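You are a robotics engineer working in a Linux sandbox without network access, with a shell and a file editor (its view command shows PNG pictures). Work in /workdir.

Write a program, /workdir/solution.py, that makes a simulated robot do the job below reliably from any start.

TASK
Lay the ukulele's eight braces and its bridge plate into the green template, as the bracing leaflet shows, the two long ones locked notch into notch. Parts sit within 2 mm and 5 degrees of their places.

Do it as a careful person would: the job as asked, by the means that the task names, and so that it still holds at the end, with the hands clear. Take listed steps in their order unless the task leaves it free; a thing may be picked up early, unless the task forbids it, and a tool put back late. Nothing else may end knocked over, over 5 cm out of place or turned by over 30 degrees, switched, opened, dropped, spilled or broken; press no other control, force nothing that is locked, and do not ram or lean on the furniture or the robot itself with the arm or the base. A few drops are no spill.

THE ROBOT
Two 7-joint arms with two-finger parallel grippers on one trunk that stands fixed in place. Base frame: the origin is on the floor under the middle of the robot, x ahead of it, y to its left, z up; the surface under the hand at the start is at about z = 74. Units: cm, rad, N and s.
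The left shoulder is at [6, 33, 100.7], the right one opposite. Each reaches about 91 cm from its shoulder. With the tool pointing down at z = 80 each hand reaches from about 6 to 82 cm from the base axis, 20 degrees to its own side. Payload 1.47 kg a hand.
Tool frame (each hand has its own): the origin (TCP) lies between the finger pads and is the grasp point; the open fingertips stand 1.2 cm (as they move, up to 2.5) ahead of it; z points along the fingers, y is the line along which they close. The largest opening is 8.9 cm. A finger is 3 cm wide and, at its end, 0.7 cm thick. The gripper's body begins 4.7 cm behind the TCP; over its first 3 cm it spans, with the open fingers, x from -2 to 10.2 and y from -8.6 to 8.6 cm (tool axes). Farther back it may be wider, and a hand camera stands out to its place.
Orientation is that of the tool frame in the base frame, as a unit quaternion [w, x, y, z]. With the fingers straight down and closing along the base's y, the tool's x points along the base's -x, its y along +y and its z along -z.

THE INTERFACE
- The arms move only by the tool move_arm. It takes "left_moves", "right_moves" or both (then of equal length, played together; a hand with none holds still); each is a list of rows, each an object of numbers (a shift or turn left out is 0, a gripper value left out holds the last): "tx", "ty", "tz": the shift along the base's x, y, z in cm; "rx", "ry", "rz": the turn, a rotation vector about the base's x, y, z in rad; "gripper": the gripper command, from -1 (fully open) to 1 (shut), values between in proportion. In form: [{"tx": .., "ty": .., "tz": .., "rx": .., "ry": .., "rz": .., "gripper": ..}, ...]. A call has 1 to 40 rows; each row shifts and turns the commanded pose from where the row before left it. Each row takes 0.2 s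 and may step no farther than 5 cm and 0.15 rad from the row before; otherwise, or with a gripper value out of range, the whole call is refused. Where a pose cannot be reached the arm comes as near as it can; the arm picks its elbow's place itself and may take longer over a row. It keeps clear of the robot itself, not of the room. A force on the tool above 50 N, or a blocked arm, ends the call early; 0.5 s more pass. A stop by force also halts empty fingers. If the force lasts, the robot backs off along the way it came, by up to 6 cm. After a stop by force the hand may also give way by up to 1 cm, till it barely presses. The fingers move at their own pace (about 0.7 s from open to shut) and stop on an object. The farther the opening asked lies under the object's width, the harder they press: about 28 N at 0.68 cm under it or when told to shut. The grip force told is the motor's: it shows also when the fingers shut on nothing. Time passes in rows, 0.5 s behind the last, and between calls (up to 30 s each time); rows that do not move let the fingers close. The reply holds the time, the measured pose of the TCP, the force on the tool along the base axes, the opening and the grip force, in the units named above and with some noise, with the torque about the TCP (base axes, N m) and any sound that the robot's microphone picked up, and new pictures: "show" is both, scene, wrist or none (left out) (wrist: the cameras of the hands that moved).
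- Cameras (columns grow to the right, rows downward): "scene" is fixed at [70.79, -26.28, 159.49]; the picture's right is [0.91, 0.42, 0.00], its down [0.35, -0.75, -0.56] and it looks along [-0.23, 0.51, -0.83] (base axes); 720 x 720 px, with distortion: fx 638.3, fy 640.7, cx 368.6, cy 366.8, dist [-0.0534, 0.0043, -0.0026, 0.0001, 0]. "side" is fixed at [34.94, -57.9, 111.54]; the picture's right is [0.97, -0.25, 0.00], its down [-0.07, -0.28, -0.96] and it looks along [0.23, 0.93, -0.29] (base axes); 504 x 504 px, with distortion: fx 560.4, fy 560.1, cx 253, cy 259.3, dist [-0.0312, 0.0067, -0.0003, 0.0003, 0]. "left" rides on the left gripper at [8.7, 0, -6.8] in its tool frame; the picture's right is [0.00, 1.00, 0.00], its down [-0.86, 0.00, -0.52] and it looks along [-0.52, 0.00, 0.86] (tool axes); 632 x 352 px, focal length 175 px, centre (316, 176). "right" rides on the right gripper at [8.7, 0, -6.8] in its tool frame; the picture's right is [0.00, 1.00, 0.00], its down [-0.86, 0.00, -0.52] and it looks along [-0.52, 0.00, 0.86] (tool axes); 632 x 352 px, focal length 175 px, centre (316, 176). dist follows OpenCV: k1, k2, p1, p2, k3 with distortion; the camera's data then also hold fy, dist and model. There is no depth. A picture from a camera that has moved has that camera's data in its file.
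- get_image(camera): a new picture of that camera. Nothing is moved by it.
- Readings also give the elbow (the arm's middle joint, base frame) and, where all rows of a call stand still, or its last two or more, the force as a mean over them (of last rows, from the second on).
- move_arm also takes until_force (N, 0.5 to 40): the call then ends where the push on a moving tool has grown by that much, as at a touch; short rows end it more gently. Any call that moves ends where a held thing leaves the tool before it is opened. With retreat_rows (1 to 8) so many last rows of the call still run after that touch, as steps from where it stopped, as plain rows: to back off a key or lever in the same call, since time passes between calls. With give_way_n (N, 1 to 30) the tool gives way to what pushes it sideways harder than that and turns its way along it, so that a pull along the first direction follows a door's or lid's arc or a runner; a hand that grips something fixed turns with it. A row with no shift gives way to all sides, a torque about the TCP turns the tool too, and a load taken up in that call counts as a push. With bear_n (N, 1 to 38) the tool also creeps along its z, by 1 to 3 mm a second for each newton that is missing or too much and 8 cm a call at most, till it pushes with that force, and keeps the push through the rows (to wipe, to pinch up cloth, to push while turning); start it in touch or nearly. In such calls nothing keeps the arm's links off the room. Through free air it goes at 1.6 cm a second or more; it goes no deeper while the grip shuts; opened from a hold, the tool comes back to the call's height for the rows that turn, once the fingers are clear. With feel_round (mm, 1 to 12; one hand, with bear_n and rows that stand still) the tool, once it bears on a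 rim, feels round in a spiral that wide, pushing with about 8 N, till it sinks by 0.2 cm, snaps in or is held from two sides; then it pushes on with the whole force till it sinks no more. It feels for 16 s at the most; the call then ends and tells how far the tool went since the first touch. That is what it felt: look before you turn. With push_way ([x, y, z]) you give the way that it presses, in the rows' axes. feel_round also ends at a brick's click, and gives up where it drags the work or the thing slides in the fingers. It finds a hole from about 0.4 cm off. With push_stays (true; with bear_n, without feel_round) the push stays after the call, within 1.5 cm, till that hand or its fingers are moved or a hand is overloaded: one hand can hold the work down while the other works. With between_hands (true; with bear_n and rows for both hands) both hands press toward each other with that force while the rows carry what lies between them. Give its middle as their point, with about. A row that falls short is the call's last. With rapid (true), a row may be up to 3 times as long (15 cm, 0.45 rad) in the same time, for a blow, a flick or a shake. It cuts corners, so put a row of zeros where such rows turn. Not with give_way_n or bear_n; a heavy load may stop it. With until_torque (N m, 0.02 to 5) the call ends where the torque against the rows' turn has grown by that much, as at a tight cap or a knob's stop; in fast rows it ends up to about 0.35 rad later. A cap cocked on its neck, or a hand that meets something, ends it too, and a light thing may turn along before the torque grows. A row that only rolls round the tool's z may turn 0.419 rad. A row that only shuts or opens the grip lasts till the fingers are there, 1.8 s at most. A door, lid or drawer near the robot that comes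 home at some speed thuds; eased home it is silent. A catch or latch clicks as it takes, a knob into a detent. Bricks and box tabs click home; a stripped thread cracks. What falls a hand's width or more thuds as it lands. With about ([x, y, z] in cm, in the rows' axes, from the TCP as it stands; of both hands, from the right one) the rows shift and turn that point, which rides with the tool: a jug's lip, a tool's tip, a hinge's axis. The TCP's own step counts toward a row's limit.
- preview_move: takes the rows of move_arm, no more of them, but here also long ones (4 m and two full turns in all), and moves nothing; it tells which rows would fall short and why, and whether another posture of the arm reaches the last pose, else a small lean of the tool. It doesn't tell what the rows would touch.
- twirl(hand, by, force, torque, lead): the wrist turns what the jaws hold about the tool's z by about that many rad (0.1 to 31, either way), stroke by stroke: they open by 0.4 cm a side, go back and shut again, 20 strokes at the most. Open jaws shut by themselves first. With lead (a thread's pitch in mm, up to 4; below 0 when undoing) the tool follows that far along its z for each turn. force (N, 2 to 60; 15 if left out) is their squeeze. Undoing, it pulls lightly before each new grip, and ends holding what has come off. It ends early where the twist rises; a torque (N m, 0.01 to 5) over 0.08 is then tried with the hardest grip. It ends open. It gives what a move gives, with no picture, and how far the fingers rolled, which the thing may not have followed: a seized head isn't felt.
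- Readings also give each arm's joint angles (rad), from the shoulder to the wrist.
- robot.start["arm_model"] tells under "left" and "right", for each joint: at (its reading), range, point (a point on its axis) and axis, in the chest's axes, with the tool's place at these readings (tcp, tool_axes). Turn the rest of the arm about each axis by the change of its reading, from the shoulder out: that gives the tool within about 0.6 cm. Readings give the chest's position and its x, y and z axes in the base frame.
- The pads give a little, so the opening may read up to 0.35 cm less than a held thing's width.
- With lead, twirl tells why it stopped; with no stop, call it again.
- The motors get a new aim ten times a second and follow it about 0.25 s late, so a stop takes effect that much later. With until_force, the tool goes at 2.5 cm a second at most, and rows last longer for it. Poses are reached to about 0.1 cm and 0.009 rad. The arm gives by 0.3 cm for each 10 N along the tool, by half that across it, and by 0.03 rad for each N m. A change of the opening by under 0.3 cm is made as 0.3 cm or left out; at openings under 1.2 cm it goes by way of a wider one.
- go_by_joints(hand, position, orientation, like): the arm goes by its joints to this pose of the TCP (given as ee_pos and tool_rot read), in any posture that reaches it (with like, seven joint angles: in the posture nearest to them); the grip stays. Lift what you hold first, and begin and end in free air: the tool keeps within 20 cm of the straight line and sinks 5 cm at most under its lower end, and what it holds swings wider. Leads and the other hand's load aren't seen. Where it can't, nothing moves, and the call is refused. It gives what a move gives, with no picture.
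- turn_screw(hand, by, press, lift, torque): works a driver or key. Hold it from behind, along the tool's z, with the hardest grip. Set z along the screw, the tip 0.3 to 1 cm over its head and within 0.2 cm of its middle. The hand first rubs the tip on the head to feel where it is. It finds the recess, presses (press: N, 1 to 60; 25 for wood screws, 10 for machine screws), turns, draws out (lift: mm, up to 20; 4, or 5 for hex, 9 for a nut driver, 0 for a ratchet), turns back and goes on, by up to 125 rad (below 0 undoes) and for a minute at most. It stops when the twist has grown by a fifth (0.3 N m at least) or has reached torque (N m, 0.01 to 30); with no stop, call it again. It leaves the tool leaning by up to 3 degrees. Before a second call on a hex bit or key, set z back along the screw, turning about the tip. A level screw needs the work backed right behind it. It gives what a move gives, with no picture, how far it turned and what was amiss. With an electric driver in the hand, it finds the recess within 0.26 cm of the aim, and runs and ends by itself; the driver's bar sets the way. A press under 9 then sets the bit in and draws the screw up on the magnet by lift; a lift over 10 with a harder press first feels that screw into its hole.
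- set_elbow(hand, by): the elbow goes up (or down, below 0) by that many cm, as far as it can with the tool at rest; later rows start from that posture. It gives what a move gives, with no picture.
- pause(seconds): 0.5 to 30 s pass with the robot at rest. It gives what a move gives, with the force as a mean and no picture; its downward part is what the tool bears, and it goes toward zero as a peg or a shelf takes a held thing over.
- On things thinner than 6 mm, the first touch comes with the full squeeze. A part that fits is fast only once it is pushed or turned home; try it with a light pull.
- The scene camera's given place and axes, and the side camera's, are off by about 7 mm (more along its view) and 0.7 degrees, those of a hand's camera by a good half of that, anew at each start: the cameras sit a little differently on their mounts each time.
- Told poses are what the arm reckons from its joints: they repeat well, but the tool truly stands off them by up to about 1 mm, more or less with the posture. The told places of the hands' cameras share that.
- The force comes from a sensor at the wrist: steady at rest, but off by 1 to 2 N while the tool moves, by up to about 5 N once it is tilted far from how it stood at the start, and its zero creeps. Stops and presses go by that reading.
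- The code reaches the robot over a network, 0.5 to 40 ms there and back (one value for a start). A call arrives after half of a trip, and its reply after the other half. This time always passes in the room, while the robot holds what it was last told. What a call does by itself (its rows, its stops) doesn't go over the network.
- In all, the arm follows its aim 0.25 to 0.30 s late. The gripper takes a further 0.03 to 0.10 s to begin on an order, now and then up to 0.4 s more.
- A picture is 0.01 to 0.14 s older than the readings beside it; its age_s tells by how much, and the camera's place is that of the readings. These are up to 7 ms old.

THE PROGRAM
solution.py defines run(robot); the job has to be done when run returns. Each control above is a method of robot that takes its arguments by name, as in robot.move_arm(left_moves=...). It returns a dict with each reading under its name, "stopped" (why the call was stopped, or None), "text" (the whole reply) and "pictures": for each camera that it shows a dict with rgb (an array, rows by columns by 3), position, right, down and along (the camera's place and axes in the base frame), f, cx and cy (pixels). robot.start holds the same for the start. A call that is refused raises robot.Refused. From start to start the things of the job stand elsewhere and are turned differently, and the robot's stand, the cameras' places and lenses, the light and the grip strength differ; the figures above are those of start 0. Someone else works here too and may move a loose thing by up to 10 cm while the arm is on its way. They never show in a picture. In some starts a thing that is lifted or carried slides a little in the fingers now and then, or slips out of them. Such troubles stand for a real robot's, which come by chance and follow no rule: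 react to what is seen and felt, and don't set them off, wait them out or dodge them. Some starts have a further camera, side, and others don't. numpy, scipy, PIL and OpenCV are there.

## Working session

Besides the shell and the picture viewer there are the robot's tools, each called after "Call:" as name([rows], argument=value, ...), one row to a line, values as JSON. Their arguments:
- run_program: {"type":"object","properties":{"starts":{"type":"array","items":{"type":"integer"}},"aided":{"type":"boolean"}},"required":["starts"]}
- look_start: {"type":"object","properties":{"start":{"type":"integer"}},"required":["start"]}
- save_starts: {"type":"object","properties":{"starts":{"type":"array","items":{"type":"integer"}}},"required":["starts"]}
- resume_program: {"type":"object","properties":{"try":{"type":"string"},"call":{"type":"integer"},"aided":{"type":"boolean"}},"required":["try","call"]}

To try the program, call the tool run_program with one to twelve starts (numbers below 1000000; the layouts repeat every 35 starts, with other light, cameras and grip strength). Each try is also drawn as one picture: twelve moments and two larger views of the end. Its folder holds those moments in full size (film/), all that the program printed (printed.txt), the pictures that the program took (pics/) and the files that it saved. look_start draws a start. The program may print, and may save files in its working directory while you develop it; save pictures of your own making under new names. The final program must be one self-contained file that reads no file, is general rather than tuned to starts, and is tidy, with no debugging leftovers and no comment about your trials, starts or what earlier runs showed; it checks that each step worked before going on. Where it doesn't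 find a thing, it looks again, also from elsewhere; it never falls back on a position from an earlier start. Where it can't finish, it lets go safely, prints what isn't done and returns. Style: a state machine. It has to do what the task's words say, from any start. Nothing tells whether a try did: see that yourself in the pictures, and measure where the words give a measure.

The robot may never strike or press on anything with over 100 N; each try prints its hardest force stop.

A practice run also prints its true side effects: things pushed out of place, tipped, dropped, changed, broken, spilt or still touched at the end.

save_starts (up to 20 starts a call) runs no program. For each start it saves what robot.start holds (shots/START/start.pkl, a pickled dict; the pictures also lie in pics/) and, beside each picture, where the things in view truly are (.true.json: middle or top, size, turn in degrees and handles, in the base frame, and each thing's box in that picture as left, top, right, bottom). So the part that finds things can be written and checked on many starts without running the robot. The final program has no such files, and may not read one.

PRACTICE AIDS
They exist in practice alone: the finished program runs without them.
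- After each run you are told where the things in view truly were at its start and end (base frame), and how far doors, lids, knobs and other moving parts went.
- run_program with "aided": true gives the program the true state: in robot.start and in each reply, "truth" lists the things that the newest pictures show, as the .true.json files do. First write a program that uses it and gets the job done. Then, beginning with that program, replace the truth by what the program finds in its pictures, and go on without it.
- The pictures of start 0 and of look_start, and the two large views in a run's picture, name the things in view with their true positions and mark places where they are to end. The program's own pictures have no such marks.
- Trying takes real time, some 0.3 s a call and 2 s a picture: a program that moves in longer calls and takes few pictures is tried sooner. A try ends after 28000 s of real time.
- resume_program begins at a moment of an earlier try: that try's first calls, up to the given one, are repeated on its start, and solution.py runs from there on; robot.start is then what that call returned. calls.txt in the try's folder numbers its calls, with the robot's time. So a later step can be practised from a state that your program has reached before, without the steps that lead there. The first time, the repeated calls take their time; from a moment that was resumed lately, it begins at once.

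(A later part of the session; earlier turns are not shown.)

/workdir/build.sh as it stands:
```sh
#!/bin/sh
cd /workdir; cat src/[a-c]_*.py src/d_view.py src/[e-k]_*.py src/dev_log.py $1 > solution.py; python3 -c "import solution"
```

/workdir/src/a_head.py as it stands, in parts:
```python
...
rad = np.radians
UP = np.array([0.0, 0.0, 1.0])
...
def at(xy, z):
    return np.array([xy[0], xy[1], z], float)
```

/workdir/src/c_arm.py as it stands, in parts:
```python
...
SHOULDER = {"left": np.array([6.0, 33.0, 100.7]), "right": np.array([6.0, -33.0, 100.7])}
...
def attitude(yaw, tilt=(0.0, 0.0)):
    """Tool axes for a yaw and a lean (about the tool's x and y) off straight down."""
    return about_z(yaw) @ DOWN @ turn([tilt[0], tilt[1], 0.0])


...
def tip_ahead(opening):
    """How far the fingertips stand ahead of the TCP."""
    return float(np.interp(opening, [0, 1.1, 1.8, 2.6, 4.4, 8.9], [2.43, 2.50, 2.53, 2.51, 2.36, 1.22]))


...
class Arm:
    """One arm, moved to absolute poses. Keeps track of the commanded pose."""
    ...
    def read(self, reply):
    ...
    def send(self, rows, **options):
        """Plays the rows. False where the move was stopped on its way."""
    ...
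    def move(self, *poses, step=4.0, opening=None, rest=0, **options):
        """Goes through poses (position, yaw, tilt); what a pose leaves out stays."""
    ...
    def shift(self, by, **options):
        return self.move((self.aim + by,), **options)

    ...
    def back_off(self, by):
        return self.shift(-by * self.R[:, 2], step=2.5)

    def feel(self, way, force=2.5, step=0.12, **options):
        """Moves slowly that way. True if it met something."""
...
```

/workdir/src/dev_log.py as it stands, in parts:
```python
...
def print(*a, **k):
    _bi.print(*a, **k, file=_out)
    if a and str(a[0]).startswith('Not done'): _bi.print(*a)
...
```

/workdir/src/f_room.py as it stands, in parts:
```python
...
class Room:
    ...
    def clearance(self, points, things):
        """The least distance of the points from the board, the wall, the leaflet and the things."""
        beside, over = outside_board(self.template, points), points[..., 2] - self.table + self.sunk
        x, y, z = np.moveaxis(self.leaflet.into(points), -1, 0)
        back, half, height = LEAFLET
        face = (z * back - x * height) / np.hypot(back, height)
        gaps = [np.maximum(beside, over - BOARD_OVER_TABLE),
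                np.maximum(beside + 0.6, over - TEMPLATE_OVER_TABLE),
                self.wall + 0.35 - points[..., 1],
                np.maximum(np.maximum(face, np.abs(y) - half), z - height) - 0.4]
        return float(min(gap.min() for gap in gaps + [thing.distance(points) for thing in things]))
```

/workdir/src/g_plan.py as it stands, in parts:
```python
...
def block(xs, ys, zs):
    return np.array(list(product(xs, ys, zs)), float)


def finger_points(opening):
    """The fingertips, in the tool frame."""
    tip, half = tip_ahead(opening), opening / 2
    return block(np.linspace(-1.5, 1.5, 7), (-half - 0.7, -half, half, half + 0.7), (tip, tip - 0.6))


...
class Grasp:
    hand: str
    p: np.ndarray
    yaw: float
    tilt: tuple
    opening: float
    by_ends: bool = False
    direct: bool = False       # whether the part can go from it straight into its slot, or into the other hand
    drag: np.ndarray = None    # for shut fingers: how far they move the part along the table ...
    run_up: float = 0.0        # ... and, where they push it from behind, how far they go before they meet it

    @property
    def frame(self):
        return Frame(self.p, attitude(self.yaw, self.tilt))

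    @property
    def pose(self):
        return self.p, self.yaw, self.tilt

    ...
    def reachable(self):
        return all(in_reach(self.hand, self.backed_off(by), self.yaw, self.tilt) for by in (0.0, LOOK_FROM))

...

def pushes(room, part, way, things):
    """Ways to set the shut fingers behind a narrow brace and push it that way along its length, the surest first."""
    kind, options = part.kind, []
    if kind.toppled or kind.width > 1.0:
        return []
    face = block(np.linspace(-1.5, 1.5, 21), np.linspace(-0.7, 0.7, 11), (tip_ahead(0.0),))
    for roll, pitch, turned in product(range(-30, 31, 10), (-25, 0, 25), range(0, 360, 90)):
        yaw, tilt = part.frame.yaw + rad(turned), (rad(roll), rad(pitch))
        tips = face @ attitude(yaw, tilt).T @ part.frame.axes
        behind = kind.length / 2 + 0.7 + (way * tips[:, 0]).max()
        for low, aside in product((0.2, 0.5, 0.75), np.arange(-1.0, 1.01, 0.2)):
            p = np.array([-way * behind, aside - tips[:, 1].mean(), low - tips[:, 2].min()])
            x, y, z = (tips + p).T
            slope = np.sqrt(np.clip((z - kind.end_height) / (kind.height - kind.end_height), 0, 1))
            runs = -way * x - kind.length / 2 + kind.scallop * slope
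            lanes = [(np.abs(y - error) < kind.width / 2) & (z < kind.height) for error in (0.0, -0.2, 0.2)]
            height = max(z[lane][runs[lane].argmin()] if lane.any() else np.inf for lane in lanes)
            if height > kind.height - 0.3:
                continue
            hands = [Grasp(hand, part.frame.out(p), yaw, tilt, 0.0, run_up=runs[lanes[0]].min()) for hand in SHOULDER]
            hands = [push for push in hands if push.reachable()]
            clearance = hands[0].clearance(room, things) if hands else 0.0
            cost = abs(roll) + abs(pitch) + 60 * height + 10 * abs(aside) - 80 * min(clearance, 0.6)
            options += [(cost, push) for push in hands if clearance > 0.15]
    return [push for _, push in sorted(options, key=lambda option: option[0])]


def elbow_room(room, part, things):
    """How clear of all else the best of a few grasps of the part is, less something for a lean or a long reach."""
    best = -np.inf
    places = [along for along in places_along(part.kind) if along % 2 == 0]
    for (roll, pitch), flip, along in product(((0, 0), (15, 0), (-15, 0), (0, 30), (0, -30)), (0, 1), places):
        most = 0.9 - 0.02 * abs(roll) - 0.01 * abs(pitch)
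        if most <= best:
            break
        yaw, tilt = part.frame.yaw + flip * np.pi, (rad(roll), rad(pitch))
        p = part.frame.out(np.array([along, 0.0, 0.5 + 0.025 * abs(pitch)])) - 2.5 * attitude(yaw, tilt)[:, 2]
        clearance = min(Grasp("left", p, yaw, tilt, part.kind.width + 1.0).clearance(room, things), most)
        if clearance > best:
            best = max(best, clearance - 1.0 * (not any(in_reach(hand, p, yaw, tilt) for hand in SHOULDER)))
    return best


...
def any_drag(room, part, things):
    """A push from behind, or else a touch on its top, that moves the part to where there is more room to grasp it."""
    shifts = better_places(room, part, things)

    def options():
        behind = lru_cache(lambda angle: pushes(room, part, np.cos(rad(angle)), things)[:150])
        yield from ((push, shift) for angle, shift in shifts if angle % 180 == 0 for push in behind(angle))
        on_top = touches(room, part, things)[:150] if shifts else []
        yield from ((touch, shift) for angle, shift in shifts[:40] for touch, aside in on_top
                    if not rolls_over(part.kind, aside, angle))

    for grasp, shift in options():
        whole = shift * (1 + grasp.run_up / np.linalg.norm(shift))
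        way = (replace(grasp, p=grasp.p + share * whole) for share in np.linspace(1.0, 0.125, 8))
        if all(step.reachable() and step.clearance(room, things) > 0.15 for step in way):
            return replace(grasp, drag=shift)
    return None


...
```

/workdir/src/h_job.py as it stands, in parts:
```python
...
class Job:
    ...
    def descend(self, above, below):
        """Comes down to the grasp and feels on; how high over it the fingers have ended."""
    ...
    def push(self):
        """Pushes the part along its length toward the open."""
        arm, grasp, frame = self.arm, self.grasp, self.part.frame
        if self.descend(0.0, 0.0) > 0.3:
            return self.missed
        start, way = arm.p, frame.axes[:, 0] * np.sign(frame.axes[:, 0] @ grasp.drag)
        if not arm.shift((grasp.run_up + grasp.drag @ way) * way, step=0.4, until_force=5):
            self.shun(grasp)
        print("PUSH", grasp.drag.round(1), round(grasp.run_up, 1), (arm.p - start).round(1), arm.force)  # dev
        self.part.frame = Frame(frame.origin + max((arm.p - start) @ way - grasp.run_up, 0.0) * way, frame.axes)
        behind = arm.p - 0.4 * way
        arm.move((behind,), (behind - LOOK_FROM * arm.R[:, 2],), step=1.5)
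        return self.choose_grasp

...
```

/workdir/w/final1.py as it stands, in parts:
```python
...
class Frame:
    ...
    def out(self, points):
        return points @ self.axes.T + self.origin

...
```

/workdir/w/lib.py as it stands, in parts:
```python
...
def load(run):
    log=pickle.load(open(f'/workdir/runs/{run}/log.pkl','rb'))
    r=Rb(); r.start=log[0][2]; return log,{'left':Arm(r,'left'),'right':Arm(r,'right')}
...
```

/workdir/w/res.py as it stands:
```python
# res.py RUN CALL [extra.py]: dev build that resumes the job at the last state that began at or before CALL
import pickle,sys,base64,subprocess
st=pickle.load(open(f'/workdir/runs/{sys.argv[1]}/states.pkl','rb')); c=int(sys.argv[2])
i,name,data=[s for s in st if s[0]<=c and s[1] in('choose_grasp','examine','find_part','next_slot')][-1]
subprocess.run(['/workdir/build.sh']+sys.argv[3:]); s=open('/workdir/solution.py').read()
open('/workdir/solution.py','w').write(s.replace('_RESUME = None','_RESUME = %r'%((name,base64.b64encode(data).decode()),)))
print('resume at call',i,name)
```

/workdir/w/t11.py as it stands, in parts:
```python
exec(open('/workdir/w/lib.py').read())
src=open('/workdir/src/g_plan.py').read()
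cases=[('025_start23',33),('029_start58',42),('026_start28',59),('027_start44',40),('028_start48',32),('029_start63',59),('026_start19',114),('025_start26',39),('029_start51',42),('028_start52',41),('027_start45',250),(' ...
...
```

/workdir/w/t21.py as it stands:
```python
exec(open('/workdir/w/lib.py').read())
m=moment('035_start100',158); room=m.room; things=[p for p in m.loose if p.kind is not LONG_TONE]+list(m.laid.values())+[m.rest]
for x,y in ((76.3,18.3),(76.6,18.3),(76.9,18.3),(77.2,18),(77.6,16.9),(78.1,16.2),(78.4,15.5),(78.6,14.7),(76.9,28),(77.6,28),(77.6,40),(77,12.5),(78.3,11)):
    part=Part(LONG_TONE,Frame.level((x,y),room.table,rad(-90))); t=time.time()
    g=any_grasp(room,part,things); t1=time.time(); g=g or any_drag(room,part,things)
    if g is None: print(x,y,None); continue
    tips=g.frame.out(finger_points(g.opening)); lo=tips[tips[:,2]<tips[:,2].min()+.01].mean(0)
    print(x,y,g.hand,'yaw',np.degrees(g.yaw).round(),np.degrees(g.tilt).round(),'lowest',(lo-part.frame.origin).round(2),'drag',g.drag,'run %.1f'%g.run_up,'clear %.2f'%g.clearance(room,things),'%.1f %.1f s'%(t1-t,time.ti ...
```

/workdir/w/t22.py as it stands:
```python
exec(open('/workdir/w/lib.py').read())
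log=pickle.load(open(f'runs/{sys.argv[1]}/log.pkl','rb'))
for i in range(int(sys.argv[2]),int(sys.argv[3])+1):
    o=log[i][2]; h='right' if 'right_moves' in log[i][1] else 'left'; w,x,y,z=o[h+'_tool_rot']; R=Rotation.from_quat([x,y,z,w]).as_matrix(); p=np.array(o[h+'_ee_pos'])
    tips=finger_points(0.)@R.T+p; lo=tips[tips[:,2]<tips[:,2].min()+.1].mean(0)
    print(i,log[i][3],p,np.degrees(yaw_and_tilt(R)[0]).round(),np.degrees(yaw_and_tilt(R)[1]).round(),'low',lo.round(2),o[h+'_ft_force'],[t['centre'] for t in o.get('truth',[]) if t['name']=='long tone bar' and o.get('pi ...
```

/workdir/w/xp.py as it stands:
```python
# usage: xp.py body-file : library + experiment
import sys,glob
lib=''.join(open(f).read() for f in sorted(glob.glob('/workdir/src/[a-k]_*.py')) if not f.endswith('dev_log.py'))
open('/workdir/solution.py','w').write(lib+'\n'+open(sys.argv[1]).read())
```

View /workdir/w/a.png

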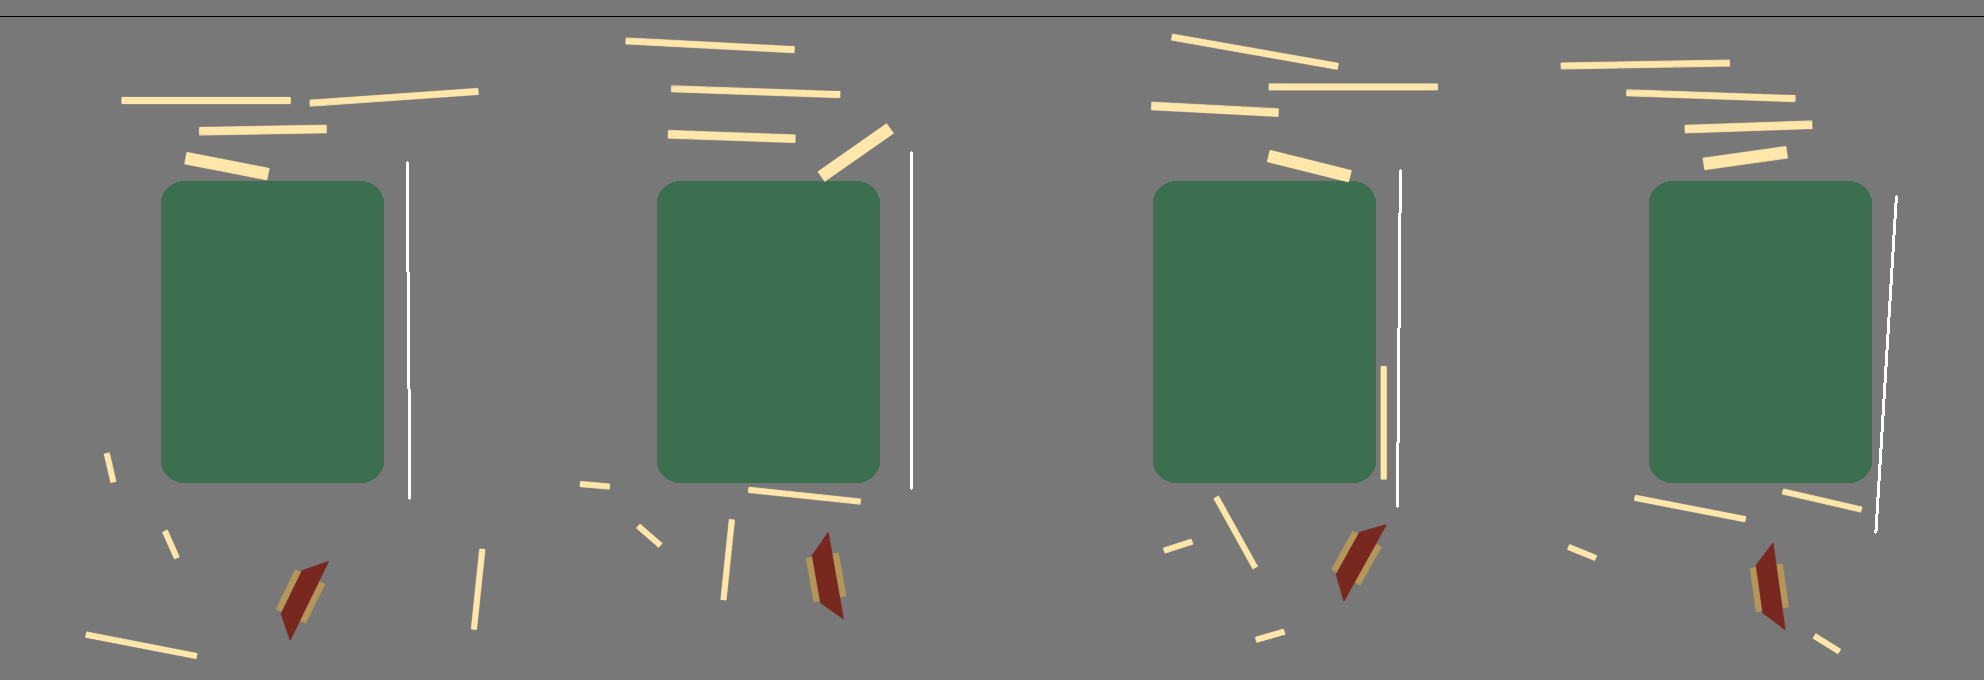

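```bash
cd /workdir; python3 w/res.py 035_start100 188
```

```text
resume at call 188 examine
```

Call:
resume_program(try="035_start100", call=188, aided=true)

```text
start 100: the program ran to its end; ended at 805 s after 142 calls; force stops 0; side effects: none; picture: runs/041_start100/film.png
truly, at the start (base frame, cm): lower cross brace middle [60.8, 64.7, 74.7], turned -10.0 degrees; upper cross brace middle [73.1, 60.4, 74.7], turned 0.0 degrees; transverse bar middle [55.8, 57.5, 74.8], turned -2.0 degrees; neck brace middle [67.6, 50.5, 74.4], turned -14.0 degrees; long tone bar middle [76.9, 18.3, 74.6], turned -90.0 degrees; short tone bar middle [58.4, 4.6, 74.6], turned -61.0 degrees; finger brace middle [51.2, 2.9, 74.5], turned 18.0 degrees; finger brace middle [62.8, -8.2, 74.5], turned 16.0 degrees; bridge plate middle [73.5, 1.5, 75.0], turned -29.0 degrees; white plug middle [52.0, -13.4, 74.5], turned 90.0 degrees; white plug middle [52.0, -17.6, 74.5], turned 90.0 degrees; white lead middle [62.0, -15.4, 74.2]; yellow plug middle [48.9, -26.9, 74.5], turned 0.0 degrees; plate rest middle [73.5, 1.5, 74.4], turned -119.0 degrees; yellow plug middle [53.1, -26.9, 74.5], turned 0.0 degrees
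truly, at the end (base frame, cm): lower cross brace middle [63.4, 29.2, 76.6], turned -45.0 degrees; upper cross brace middle [60.5, 29.2, 76.6], turned -135.0 degrees; transverse bar middle [62.0, 41.7, 76.6], turned 0.0 degrees; neck brace middle [62.0, 44.4, 76.2], turned 0.0 degrees; long tone bar middle [78.6, 13.3, 74.7], turned -90.0 degrees; short tone bar middle [58.4, 4.6, 74.6], turned -61.0 degrees; finger brace middle [51.2, 2.9, 74.5], turned 18.0 degrees; finger brace middle [62.8, -8.2, 74.5], turned 16.0 degrees; bridge plate middle [61.9, 24.9, 76.1], turned -90.0 degrees; yellow lead middle [51.1, -36.0, 74.2]; yellow plug middle [48.9, -26.9, 74.5], turned 0.0 degrees; yellow plug middle [53.1, -26.9, 74.5], turned 0.0 degrees; white plug middle [52.0, -17.6, 74.5], turned 90.0 degrees; bracing leaflet middle [88.4, 29.5, 87.3], turned -90.0 degrees; white plug middle [52.0, -13.4, 74.5], turned 90.0 degrees; white lead middle [62.0, -15.4, 74.2]
Not done: could not get a hold on the long tone bar. Not laid: long tone bar, short tone bar, finger brace, finger brace
```

```bash
cd /workdir; python3 w/sum.py 041 30; python3 w/t22.py 041_start100 5 22
```

```text
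== 041_start100 BAD [('long tone bar', ([78.6, 13.3, 74.7], -90.0, 31)), ('short tone bar', ([58.4, 4.6, 74.6], -61.0, 0)), ('finger brace', ([51.2, 2.9, 74.5], 18.0, 0)), ('finger brace', ([51.2, 2.9, 74.5], 18.0, 0))]
> 0 examine long tone  POSTURES 0.97 0.34 0.96 0.40 PROP 0.08 0.99 TRUE [78.1, 16.2, 74.6] -91.0 0 F 
> 9 push long tone  PUSH [-0.2 -8.   0. ] 3.1 [ -0.2 -11.2  -0. ] [ 1.3 -0.4  0.3]
off [-0.  -0.1] 0.19 
> 15 examine long tone  POSTURES 0.97 0.54 0.96 0.50 PROP 0.08 1.00 TRUE [78.2, 13.9, 74.6] -91.0 0 F 
> 23 push long tone  PUSH [-0.1 -6.   0. ] 3.2 [-0.3 -9.2 -0.1] [-0.6  0.1  0.1]
off [-0.  -0.4] 0.19 
> 29 examine long tone  POSTURES 0.98 0.52 0.94 0.61 PROP 0.13 1.00 TRUE [78.4, 13.7, 74.6] -90.0 0 F 
off [0.2 0.1] 0.5 
> 37 push long tone  PUSH [-0.1 -6.   0. ] 3.2 [-0.  -9.2 -0. ] [-0.6 -0.3  0. ]
off [ 0.  -0.1] 0.21 
> 43 examine long tone  POSTURES 0.94 0.54 0.91 0.51 PROP 0.18 0.86 TRUE [78.5, 13.5, 74.7] -90.0 29 F 
SEEN long ton 0.0 -0.6 0.0 yaw1 tilt 29; 
> 51 push long tone  PUSH [-0. -6.  0.] 3.2 [-0.1 -3.  -0.1] [-0.6  0.1 -0.1]
SEEN long ton 0.1 -0.5 0.0 yaw1 tilt 29; 
> 57 push long tone  PUSH [-0.1 -4.   0. ] 2.4 [-0.2 -6.4 -0.1] [-0.7 -0.2  0. ]
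off [ 0.  -0.3] 0.26 
> 64 examine long tone  POSTURES 0.96 0.57 0.91 0.53 PROP 0.12 0.87 TRUE [78.6, 13.3, 74.7] -90.0 30 F 
SEEN long ton 0.1 -0.8 0.0 yaw2 tilt 30; 
> 71 push long tone  PUSH [-0. -4.  0.] 2.8 [-0.2 -4.4  0.1] [ 3.5 -1.2 -0.3]
off [ 0.6 -0.4] 0.82 SEEN long ton 1.1 -0.4 0.0 yaw1 tilt 30; 
> 77 push long tone  PUSH [-0.2 -6.   0. ] 3.1 [-0.2 -9.   0.1] [-0.7  0.2  0. ]
off [ 0.  -0.1] 0.17 
> 83 examine long tone  POSTURES 0.95 0.56 0.91 0.66 PROP 0.18 0.86 TRUE [78.6, 13.3, 74.7] -90.0 30 F 
SEEN long ton 0.0 -0.4 0.0 yaw0 tilt 30; 
> 89 drag long tone  down [-0.06  0.05 -0.59]  <miss> 
> 93 examine long tone  POSTURES 0.94 0.60 0.90 0.64 PROP 0.21 0.88 TRUE [78.6, 13.3, 74.7] -90.0 31 F 
off [0.1 0.1] 0.5 SEEN long ton 0.1 -0.3 0.0 yaw1 tilt 31; 
> 101 drag long tone  down [-0.04 -0.05 -0.51]  <miss> 
> 105 examine long tone  POSTURES 0.96 0.59 0.91 0.64 PROP 0.23 0.86 TRUE [78.6, 13.3, 74.7] -90.0 31 F 
SEEN long ton 0.0 -0.4 0.0 yaw-0 tilt 31; 
...6 more
5 examine [69.09 14.06 88.9 ] -180.0 [ 0. -0.] low [69.08 14.06 86.47] [-0.4, -0.2, -0.1] [] 
6 examine [75.11 22.48 82.82] 45.0 [ 0. -0.] low [75.11 22.48 80.39] [-0.5, -0.3, 0.0] [[78.1, 16.2, 74.6]] 
7 approach [75.11 22.48 82.83] 45.0 [ 0. -0.] low [75.11 22.48 80.4 ] [-0.5, -0.3, -0.1] [] 
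8 approach [75.12 22.39 82.85] 45.0 [-0.  0.] low [75.12 22.39 80.42] [-0.4, 0.2, -0.2] [] 
9 approach [76.59 25.21 81.72] 88.0 [10.  0.] low [76.32 25.21 79.21] [-0.4, 0.1, -0.1] [[78.1, 16.2, 74.6]] 
10 push [76.87 25.36 79.65] 89.0 [10.  0.] low [76.6  25.36 77.14] [-0.7, -0.1, 0.0] [] 
11 push [77.24 25.4  77.4 ] 89.0 [10.  0.] low [76.97 25.4  74.89] [-0.3, -0.3, -0.1] [] 
12 push [76.99 14.15 77.36] 89.0 [10.  0.] low [76.72 14.15 74.85] [1.3, -0.4, 0.3] [] 
13 push [76.18 14.41 81.86] 89.0 [10.  0.] low [75.91 14.41 79.35] [-0.5, 0.1, 0.2] [] 
14 approach [62.5  19.77 82.66] -91.0 [-15.  -0.] low [62.46 19.76 80.13] [-0.5, -0.5, -0.1] [] 
15 approach [75.86  5.84 81.37] -91.0 [-15.  -0.] low [75.81  5.84 78.84] [-0.2, -0.1, -0.1] [[78.2, 13.9, 74.6]] 
16 examine [75.85  5.79 81.39] -91.0 [-15.  -0.] low [75.8   5.79 78.86] [-0.3, -0.1, 0.0] [] 
17 examine [75.86  5.68 88.81] -91.0 [-15.  -0.] low [75.81  5.68 86.28] [-0.6, -0.1, 0.0] [] 
18 examine [75.97  5.78 88.81] -91.0 [-15.  -0.] low [75.92  5.78 86.28] [-0.3, 0.0, -0.2] [] 
19 examine [69.14  7.89 88.87] -180.0 [-0.  0.] low [69.14  7.88 86.44] [-0.4, -0.2, 0.1] [[78.2, 13.9, 74.6]] 
20 examine [75.27 20.05 82.83] 45.0 [0. 0.] low [75.27 20.04 80.4 ] [-0.6, -0.2, 0.3] [[78.2, 13.9, 74.6]] 
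21 approach [75.27 20.06 82.84] 45.0 [0. 0.] low [75.27 20.05 80.41] [-0.4, -0.2, 0.2] [] 
22 approach [75.31 20.11 82.8 ] 45.0 [0. 0.] low [75.31 20.11 80.37] [-0.6, -0.5, -0.2] [] 
```

```bash
cd /workdir; cat > w/e1.py <<'E'
def run(robot):
    arm=Arm(robot,'left')
    def true():
        arm.send([{}],show='both'); t=[t for t in arm.reply['truth'] if t['name']=='long tone bar'][0]; return t
    yaw=arm.yaw; sg=-1
    for N,off,lean,D in ((10,-.1,10,6),(10,-.1,10,6),(10,0.,10,6),(10,.1,10,6),(7,-.2,10,6),(7,-.2,10,6),(10,-.1,7,6),(10,-.1,7,6),(10,-.25,10,6),(10,-.25,10,6)):
        tilt=(rad(-lean),0.); R=attitude(yaw,tilt); tips=finger_points(0.)@R.T; lo=tips[tips[:,2]<tips[:,2].min()+.01].mean(0)
        t=true(); c=np.array(t['centre']); p=np.array([c[0]+off,c[1],75.3])-lo
        if t['tilt']>10: break
        arm.move((p-4*R[:,2],yaw,tilt),(p-.8*R[:,2],)); arm.feel(p-.6*UP-arm.aim)
        for _ in range(3):
            if arm.force[2] < N - 1.5: arm.shift(-0.045 * (N - arm.force[2]) * UP, step=0.1, rest=2)
        s=arm.p; F0=arm.force
        for _ in range(3): arm.shift(np.array([0,sg*D/3,0.]),step=.25,rest=2,until_force=10)
        F=arm.force; d=arm.p-s
        arm.shift(1*UP); arm.back_off(3); t2=true()
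        print(N,off,lean,'at',c,(s+lo-c).round(2),'hand',d.round(2),'part',(t2['centre']-c).round(1),t2['yaw'],F0,F); sg=-sg
E
python3 w/xp.py w/e1.py
```

```text
(no output)
```

Call:
resume_program(try="035_start100", call=158, aided=true)

```text
start 100: the program ran to its end; ended at 335 s after 13 calls; force stops 0; side effects: none; picture: runs/042_start100/film.png
truly, at the start (base frame, cm): lower cross brace middle [60.8, 64.7, 74.7], turned -10.0 degrees; upper cross brace middle [73.1, 60.4, 74.7], turned 0.0 degrees; transverse bar middle [55.8, 57.5, 74.8], turned -2.0 degrees; neck brace middle [67.6, 50.5, 74.4], turned -14.0 degrees; long tone bar middle [76.9, 18.3, 74.6], turned -90.0 degrees; short tone bar middle [58.4, 4.6, 74.6], turned -61.0 degrees; finger brace middle [51.2, 2.9, 74.5], turned 18.0 degrees; finger brace middle [62.8, -8.2, 74.5], turned 16.0 degrees; bridge plate middle [73.5, 1.5, 75.0], turned -29.0 degrees; white plug middle [52.0, -13.4, 74.5], turned 90.0 degrees; white plug middle [52.0, -17.6, 74.5], turned 90.0 degrees; white lead middle [62.0, -15.4, 74.2]; yellow plug middle [48.9, -26.9, 74.5], turned 0.0 degrees; plate rest middle [73.5, 1.5, 74.4], turned -119.0 degrees; yellow plug middle [53.1, -26.9, 74.5], turned 0.0 degrees
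truly, at the end (base frame, cm): lower cross brace middle [63.4, 29.2, 76.6], turned -45.0 degrees; upper cross brace middle [60.5, 29.2, 76.6], turned -135.0 degrees; transverse bar middle [62.0, 41.7, 76.6], turned 0.0 degrees; neck brace middle [62.0, 44.4, 76.2], turned 0.0 degrees; long tone bar middle [76.7, 14.9, 74.3], turned -91.0 degrees; short tone bar middle [58.4, 4.6, 74.6], turned -61.0 degrees; finger brace middle [51.2, 2.9, 74.5], turned 18.0 degrees; finger brace middle [62.8, -8.2, 74.5], turned 16.0 degrees; bridge plate middle [61.9, 24.9, 76.1], turned -90.0 degrees; plate rest middle [73.5, 1.5, 74.4], turned -119.0 degrees; bracing leaflet middle [88.4, 29.5, 87.3], turned -90.0 degrees; yellow lead middle [51.1, -36.0, 74.2]; yellow plug middle [48.9, -26.9, 74.5], turned 0.0 degrees; yellow plug middle [53.1, -26.9, 74.5], turned 0.0 degrees; white lead middle [62.0, -15.4, 74.2]; white plug middle [52.0, -17.6, 74.5], turned 90.0 degrees
10 -0.1 10 at [76.9 18.3 74.6] [0.03 0.01 0.66] hand [-0.28 -6.12 -0.72] part [-0.2 -3.4 -0.3] -91.0 [-0.22  0.74  8.22] [0.63 1.25 2.58]
```

```bash
cd /workdir; python3 - <<'E'
import pickle,glob,numpy as np
E=[]
for d in sorted(glob.glob('runs/0[23][0-9]_*')):
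    if not 28<=int(d[5:8])<=35: continue
    try: S=pickle.load(open(d+'/snap.pkl','rb')); log=pickle.load(open(d+'/log.pkl','rb'))
    except Exception: continue
    e=S[max(S)]; T=[t for l in log for t in l[2].get('truth',[]) if t['name']=='bracing leaflet']
    if not T or not e['room']: continue
    o,ax=e['room'][1]; t=T[0]; q=(np.array(t['centre'])-o)@ax; E.append([q[0],q[1],t['yaw']+90-np.degrees(np.arctan2(ax[1,0],ax[0,0])),np.abs(np.subtract(T[-1]['centre'],T[0]['centre'])).max()])
E=np.array(E); print(len(E),E.mean(0).round(2),E.std(0).round(2),E.min(0).round(2),E.max(0).round(2)); print(T[0])
E
```

```text
55 [ 9.42  0.01 -0.17  0.04] [0.12 0.21 0.53 0.25] [ 9.02 -0.41 -1.5   0.  ] [9.78 0.6  1.   1.9 ]
{'name': 'bracing leaflet', 'centre': [88.4, 29.5, 87.3], 'size': [42.0, 19.3, 26.5], 'yaw': -90.0, 'tilt': 0, 'foot_top_z': [74.0, 100.5]}
```

```bash
cd /workdir; python3 - <<'E'
p='/workdir/src/g_plan.py'; s=open(p).read()
s=s.replace('''    drag: np.ndarray = None    # for shut fingers: how far they move the part along the table ...
    run_up: float = 0.0        # ... and, where they push it from behind, how far they go before they meet it
''','''    drag: np.ndarray = None    # for shut fingers: how far they move the part along the table ...
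    run_up: float = 0.0        # ... and, where they push it from behind, how far they go before they meet it
''')
old=s[s.index('def pushes('):s.index('def elbow_room(')]
new='''def pushes(room, part, way, things):
    """Ways to set the shut fingers down behind a narrow brace and push it that way by its end, the surest first."""
    kind, run_up, options = part.kind, 0.8, []
    if kind.toppled or kind.width > 1.0:
        return []
    face = block(np.linspace(-1.5, 1.5, 31), np.linspace(-0.7, 0.7, 15), (tip_ahead(0.0),))
    for roll, pitch, turned in product((0, -7, 7, -10, 10, -15, 15, -25, 25), (0, -25, 25), range(0, 360, 90)):
        yaw, tilt = part.frame.yaw + rad(turned), (rad(roll), rad(pitch))
        x, y, z = (face @ attitude(yaw, tilt).T @ part.frame.axes).T
        front = (way * x).max()
        nose = y[(way * x > front - 0.05) & (z < z.min() + kind.end_height - 0.15)]
        for aside in np.arange(-1.0, 1.01, 0.1) if len(nose) else ():
            overlap = (kind.width + np.ptp(nose)) / 2 - abs(aside)
            p = part.frame.out(np.array([-way * (kind.length / 2 + run_up + front), aside - nose.mean(), -z.min()]))
            hands = [push for push in (Grasp(hand, p, yaw, tilt, 0.0, run_up=run_up) for hand in SHOULDER)
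                     if overlap > 0.15 and push.reachable()]
            clearance = hands[0].clearance(room, things) if hands else 0.0
            cost = 0.01 * (abs(roll) + abs(pitch)) - 4 * min(overlap - 0.1, clearance, 0.6) - min(overlap, 1.0)
            options += [(cost, push) for push in hands if clearance > 0.05]
    return [push for _, push in sorted(options, key=lambda option: option[0])]


'''
s=s.replace(old,new)
s=s.replace("if all(step.reachable() and step.clearance(room, things) > 0.15 for step in way):","need = 0.05 if grasp.run_up else 0.15\n        if all(step.reachable() and step.clearance(room, things) > need for step in way):")
open(p,'w').write(s)
p='/workdir/src/f_room.py'; s=open(p).read()
s=s.replace("z - height) - 0.4]","z - height) - np.minimum(0.15 + 0.04 * z, 0.4)]")
open(p,'w').write(s)
p='/workdir/src/h_job.py'; s=open(p).read()
s=s.replace('''        if self.descend(0.0, 0.0) > 0.3:
            return self.missed
        start, way = arm.p, frame.axes[:, 0] * np.sign(frame.axes[:, 0] @ grasp.drag)
        if not arm.shift((grasp.run_up + grasp.drag @ way) * way, step=0.4, until_force=5):
''','''        if self.descend(0.6, 0.3) > 0.25:
            return self.missed
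        start, way = at(grasp.p, arm.p[2] + 0.12), frame.axes[:, 0] * np.sign(frame.axes[:, 0] @ grasp.drag)
        if not arm.move((start,), (start + (grasp.run_up + grasp.drag @ way) * way,), step=0.4, until_force=10):
''')
open(p,'w').write(s)
E
python3 w/t21.py; python3 w/res.py 035_start100 188
```

```text
76.3 18.3 None
76.6 18.3 left yaw -90.0 [-10.   0.] lowest [-0.39  0.    1.28] drag [ 0. -6.  0.] run 0.0 clear 0.16 0.5 2.1 s
76.9 18.3 left yaw -90.0 [-10.   0.] lowest [-0.39  0.    1.28] drag [ 0. -8.  0.] run 0.0 clear 0.36 1.0 2.3 s
77.2 18 left yaw 90.0 [15.  0.] lowest [-0.03  9.3   0.  ] drag [ 0. -8.  0.] run 0.8 clear 0.17 2.1 1.2 s
77.6 16.9 left yaw 90.0 [15.  0.] lowest [-0.43  9.3   0.  ] drag [  0. -18.   0.] run 0.8 clear 0.18 2.5 1.3 s
78.1 16.2 left yaw 90.0 [15.  0.] lowest [-0.93  9.3   0.  ] drag [  0. -18.   0.] run 0.8 clear 0.19 1.4 1.3 s
78.4 15.5 left yaw -90.0 [-10.   0.] lowest [-1.49  9.3   0.  ] drag [ 0. -8.  0.] run 0.8 clear 0.06 0.6 1.4 s
78.6 14.7 left yaw 120.0 [ 0. 40.] lowest [-0.87  1.    1.23] drag [  0. -18.   0.] run 0.0 clear 0.32 0.5 2.7 s
76.9 28 left yaw -90.0 [-10.   0.] lowest [-0.39  0.    1.28] drag [-0. 20.  0.] run 0.0 clear 0.36 0.9 2.9 s
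77.6 28 left yaw 90.0 [15.  0.] lowest [-0.33 -9.3   0.  ] drag [-0. 24.  0.] run 0.8 clear 0.07 2.5 1.3 s
77.6 40 left yaw -90.0 [-15.   0.] lowest [-0.33 -9.3   0.  ] drag [-0. 12.  0.] run 0.8 clear 0.17 2.3 1.3 s
77 12.5 left yaw -90.0 [-15.   0.] lowest [-1.48 -4.    0.3 ] drag None run 0.0 clear 0.31 0.4 0.0 s
78.3 11 left yaw -90.0 [-10.   0.] lowest [-1.39  9.3   0.  ] drag [ 0. -2.  0.] run 0.8 clear 0.09 0.8 1.5 s
resume at call 188 examine
```

Call:
resume_program(try="035_start100", call=188, aided=true)

```text
start 100: the program ran to its end; ended at 642 s after 122 calls; force stops 0; side effects: none; picture: runs/043_start100/film.png
truly, at the start (base frame, cm): lower cross brace middle [60.8, 64.7, 74.7], turned -10.0 degrees; upper cross brace middle [73.1, 60.4, 74.7], turned 0.0 degrees; transverse bar middle [55.8, 57.5, 74.8], turned -2.0 degrees; neck brace middle [67.6, 50.5, 74.4], turned -14.0 degrees; long tone bar middle [76.9, 18.3, 74.6], turned -90.0 degrees; short tone bar middle [58.4, 4.6, 74.6], turned -61.0 degrees; finger brace middle [51.2, 2.9, 74.5], turned 18.0 degrees; finger brace middle [62.8, -8.2, 74.5], turned 16.0 degrees; bridge plate middle [73.5, 1.5, 75.0], turned -29.0 degrees; white plug middle [52.0, -13.4, 74.5], turned 90.0 degrees; white plug middle [52.0, -17.6, 74.5], turned 90.0 degrees; white lead middle [62.0, -15.4, 74.2]; yellow plug middle [48.9, -26.9, 74.5], turned 0.0 degrees; plate rest middle [73.5, 1.5, 74.4], turned -119.0 degrees; yellow plug middle [53.1, -26.9, 74.5], turned 0.0 degrees
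truly, at the end (base frame, cm): lower cross brace middle [63.4, 29.2, 76.6], turned -45.0 degrees; upper cross brace middle [60.5, 29.2, 76.6], turned -135.0 degrees; transverse bar middle [62.0, 41.7, 76.6], turned 0.0 degrees; neck brace middle [62.0, 44.4, 76.2], turned 0.0 degrees; long tone bar middle [61.7, 19.7, 76.5], turned -14.0 degrees; short tone bar middle [61.5, 16.3, 76.4], turned -14.0 degrees; finger brace middle [69.4, 26.9, 76.4], turned -135.0 degrees; finger brace middle [54.6, 26.9, 76.4], turned 135.0 degrees; bridge plate middle [61.9, 24.9, 76.1], turned -90.0 degrees; yellow lead middle [51.1, -36.0, 74.2]; yellow plug middle [48.9, -26.9, 74.5], turned 0.0 degrees; yellow plug middle [53.1, -26.9, 74.5], turned 0.0 degrees; white plug middle [52.0, -17.6, 74.5], turned 90.0 degrees; bracing leaflet middle [88.4, 29.5, 87.3], turned -90.0 degrees; white plug middle [52.0, -13.4, 74.5], turned 90.0 degrees; white lead middle [62.0, -15.4, 74.2]
```

```bash
cd /workdir; python3 w/sum.py 043 30; python3 w/t22.py 043_start100 8 18
```

```text
== 043_start100 ALL SEATED
> 0 examine long tone  POSTURES 0.98 0.32 0.81 0.40 PROP 0.09 0.99 TRUE [78.1, 16.2, 74.6] -91.0 0 F 
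> 10 push long tone  PUSH [-0.2 -8.   0. ] 0.8 [-0.1 -8.8 -0. ] [-0.3 -0.2  0.1]
 <set_> ok ok ok ok iiiiiiiii
8 approach [75.14 22.39 82.81] 45.0 [-0.  0.] low [75.14 22.39 80.38] [-0.4, -0.1, -0.2] [] 
9 approach [51.91 30.69 82.55] -92.0 [-15.   0.] low [51.86 30.7  80.02] [-0.2, -0.4, -0.4] [] 
10 approach [75.89 13.78 80.87] -92.0 [-15.  -0.] low [75.84 13.78 78.34] [-0.3, -0.2, 0.1] [[78.1, 16.2, 74.6]] 
11 push [76.87 25.34 78.79] -92.0 [-15.  -0.] low [76.82 25.34 76.26] [-0.5, -0.1, -0.3] [] 
12 push [77.33 25.32 77.18] -92.0 [-15.  -0.] low [77.28 25.32 74.65] [-0.3, -0.1, 0.2] [] 
13 push [77.44 25.36 76.48] -92.0 [-15.  -0.] low [77.39 25.36 73.95] [-0.3, -0.2, 0.2] []  row 8 (left hand): the force on the tool changed by as much as was asked; the commanded pose now lies on the row's line
14 push [77.35 16.54 76.6 ] -92.0 [-15.   0.] low [77.3  16.54 74.07] [-0.3, -0.2, 0.1] [] 
15 push [76.35 16.98 80.98] -92.0 [-15.  -0.] low [76.3  16.98 78.45] [-0.2, -0.3, -0.1] [] 
16 approach [76.13  5.85 81.39] -92.0 [-15.   0.] low [76.08  5.85 78.86] [-0.3, -0.2, -0.1] [[77.9, 8.1, 74.6]] 
17 take [76.59  6.07 79.27] -92.0 [-15.   0.] low [76.53  6.08 76.74] [-0.9, 0.0, -0.7] [] 
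18 take [77.29  5.99 77.04] -92.0 [-15.   0.] low [77.24  5.99 74.51] [-0.8, -0.4, 0.3] [] 
```

```bash
cd /workdir; ls; ls w src; cat build.sh; cat final.py; wc -l src/*
```

```text
build.sh
final.py
pics
runs
shots
solution.py
src
src_bak1
src_bak2
src_bak3
src_bak4
src_bak5
src_bak6
src_bak7
start0
w
src:
a_head.py
b_model.py
c_arm.py
d_view.py
dev_log.py
e_parts.py
f_room.py
g_plan.py
h_job.py
x_drag.py
x_drop.py
x_drop2.py
x_ins.py
x_inv.py
x_lock.py
x_probe.py
x_survey.py

w:
a.png
a.py
after.txt
al.py
b.png
ba.pkl
ba.py
before.txt
c.png
c2.py
calls.py
cam.py
d1.py
e1.py
final1.py
fits.pkl
h1.py
he.py
lay.py
layouts.pkl
lib.py
m0.png
m1.png
m1.py
m2.png
m2.py
m3.png
mk.py
mont.py
p1.py
p2.py
p3.py
pics.py
pl.py
pl2.py
pl3.py
pl4.py
q1.py
q2.py
q3.py
q4.py
q5.py
q6.py
q7.py
q8.py
q9.py
res.py
s.txt
s1.py
show.py
slips.py
sum.py
t1.py
t10.py
t11.py
t12.py
t13.py
t14.py
t15.py
t2.py
t20.py
t21.py
t22.py
t23.py
t24.py
t25.py
t3.py
t4.py
t5.py
t6.py
t7.py
t8.py
t9.py
tr.py
xbase.py
xp.py
#!/bin/sh
cd /workdir; cat src/[a-c]_*.py src/d_view.py src/[e-k]_*.py src/dev_log.py $1 > solution.py; python3 -c "import solution"
import glob,re
files=sorted(f for f in glob.glob('/workdir/src/[a-k]_*.py') if not f.endswith('dev_log.py'))
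text='\n\n\n'.join(''.join(l for l in open(f) if not l.rstrip().endswith('# dev')).strip('\n') for f in files)+'\n'
text=re.sub(r'\n{4,}','\n\n\n',text)
text=re.sub(r'\n{3}(?=    )','\n\n',text)
open('/workdir/solution.py','w').write(text)
    48 src/a_head.py
   162 src/b_model.py
   213 src/c_arm.py
   219 src/d_view.py
    86 src/dev_log.py
   349 src/e_parts.py
   105 src/f_room.py
   406 src/g_plan.py
   722 src/h_job.py
    34 src/x_drag.py
    22 src/x_drop.py
    17 src/x_drop2.py
    22 src/x_ins.py
    39 src/x_inv.py
    17 src/x_lock.py
    17 src/x_probe.py
    30 src/x_survey.py
  2508 total
```

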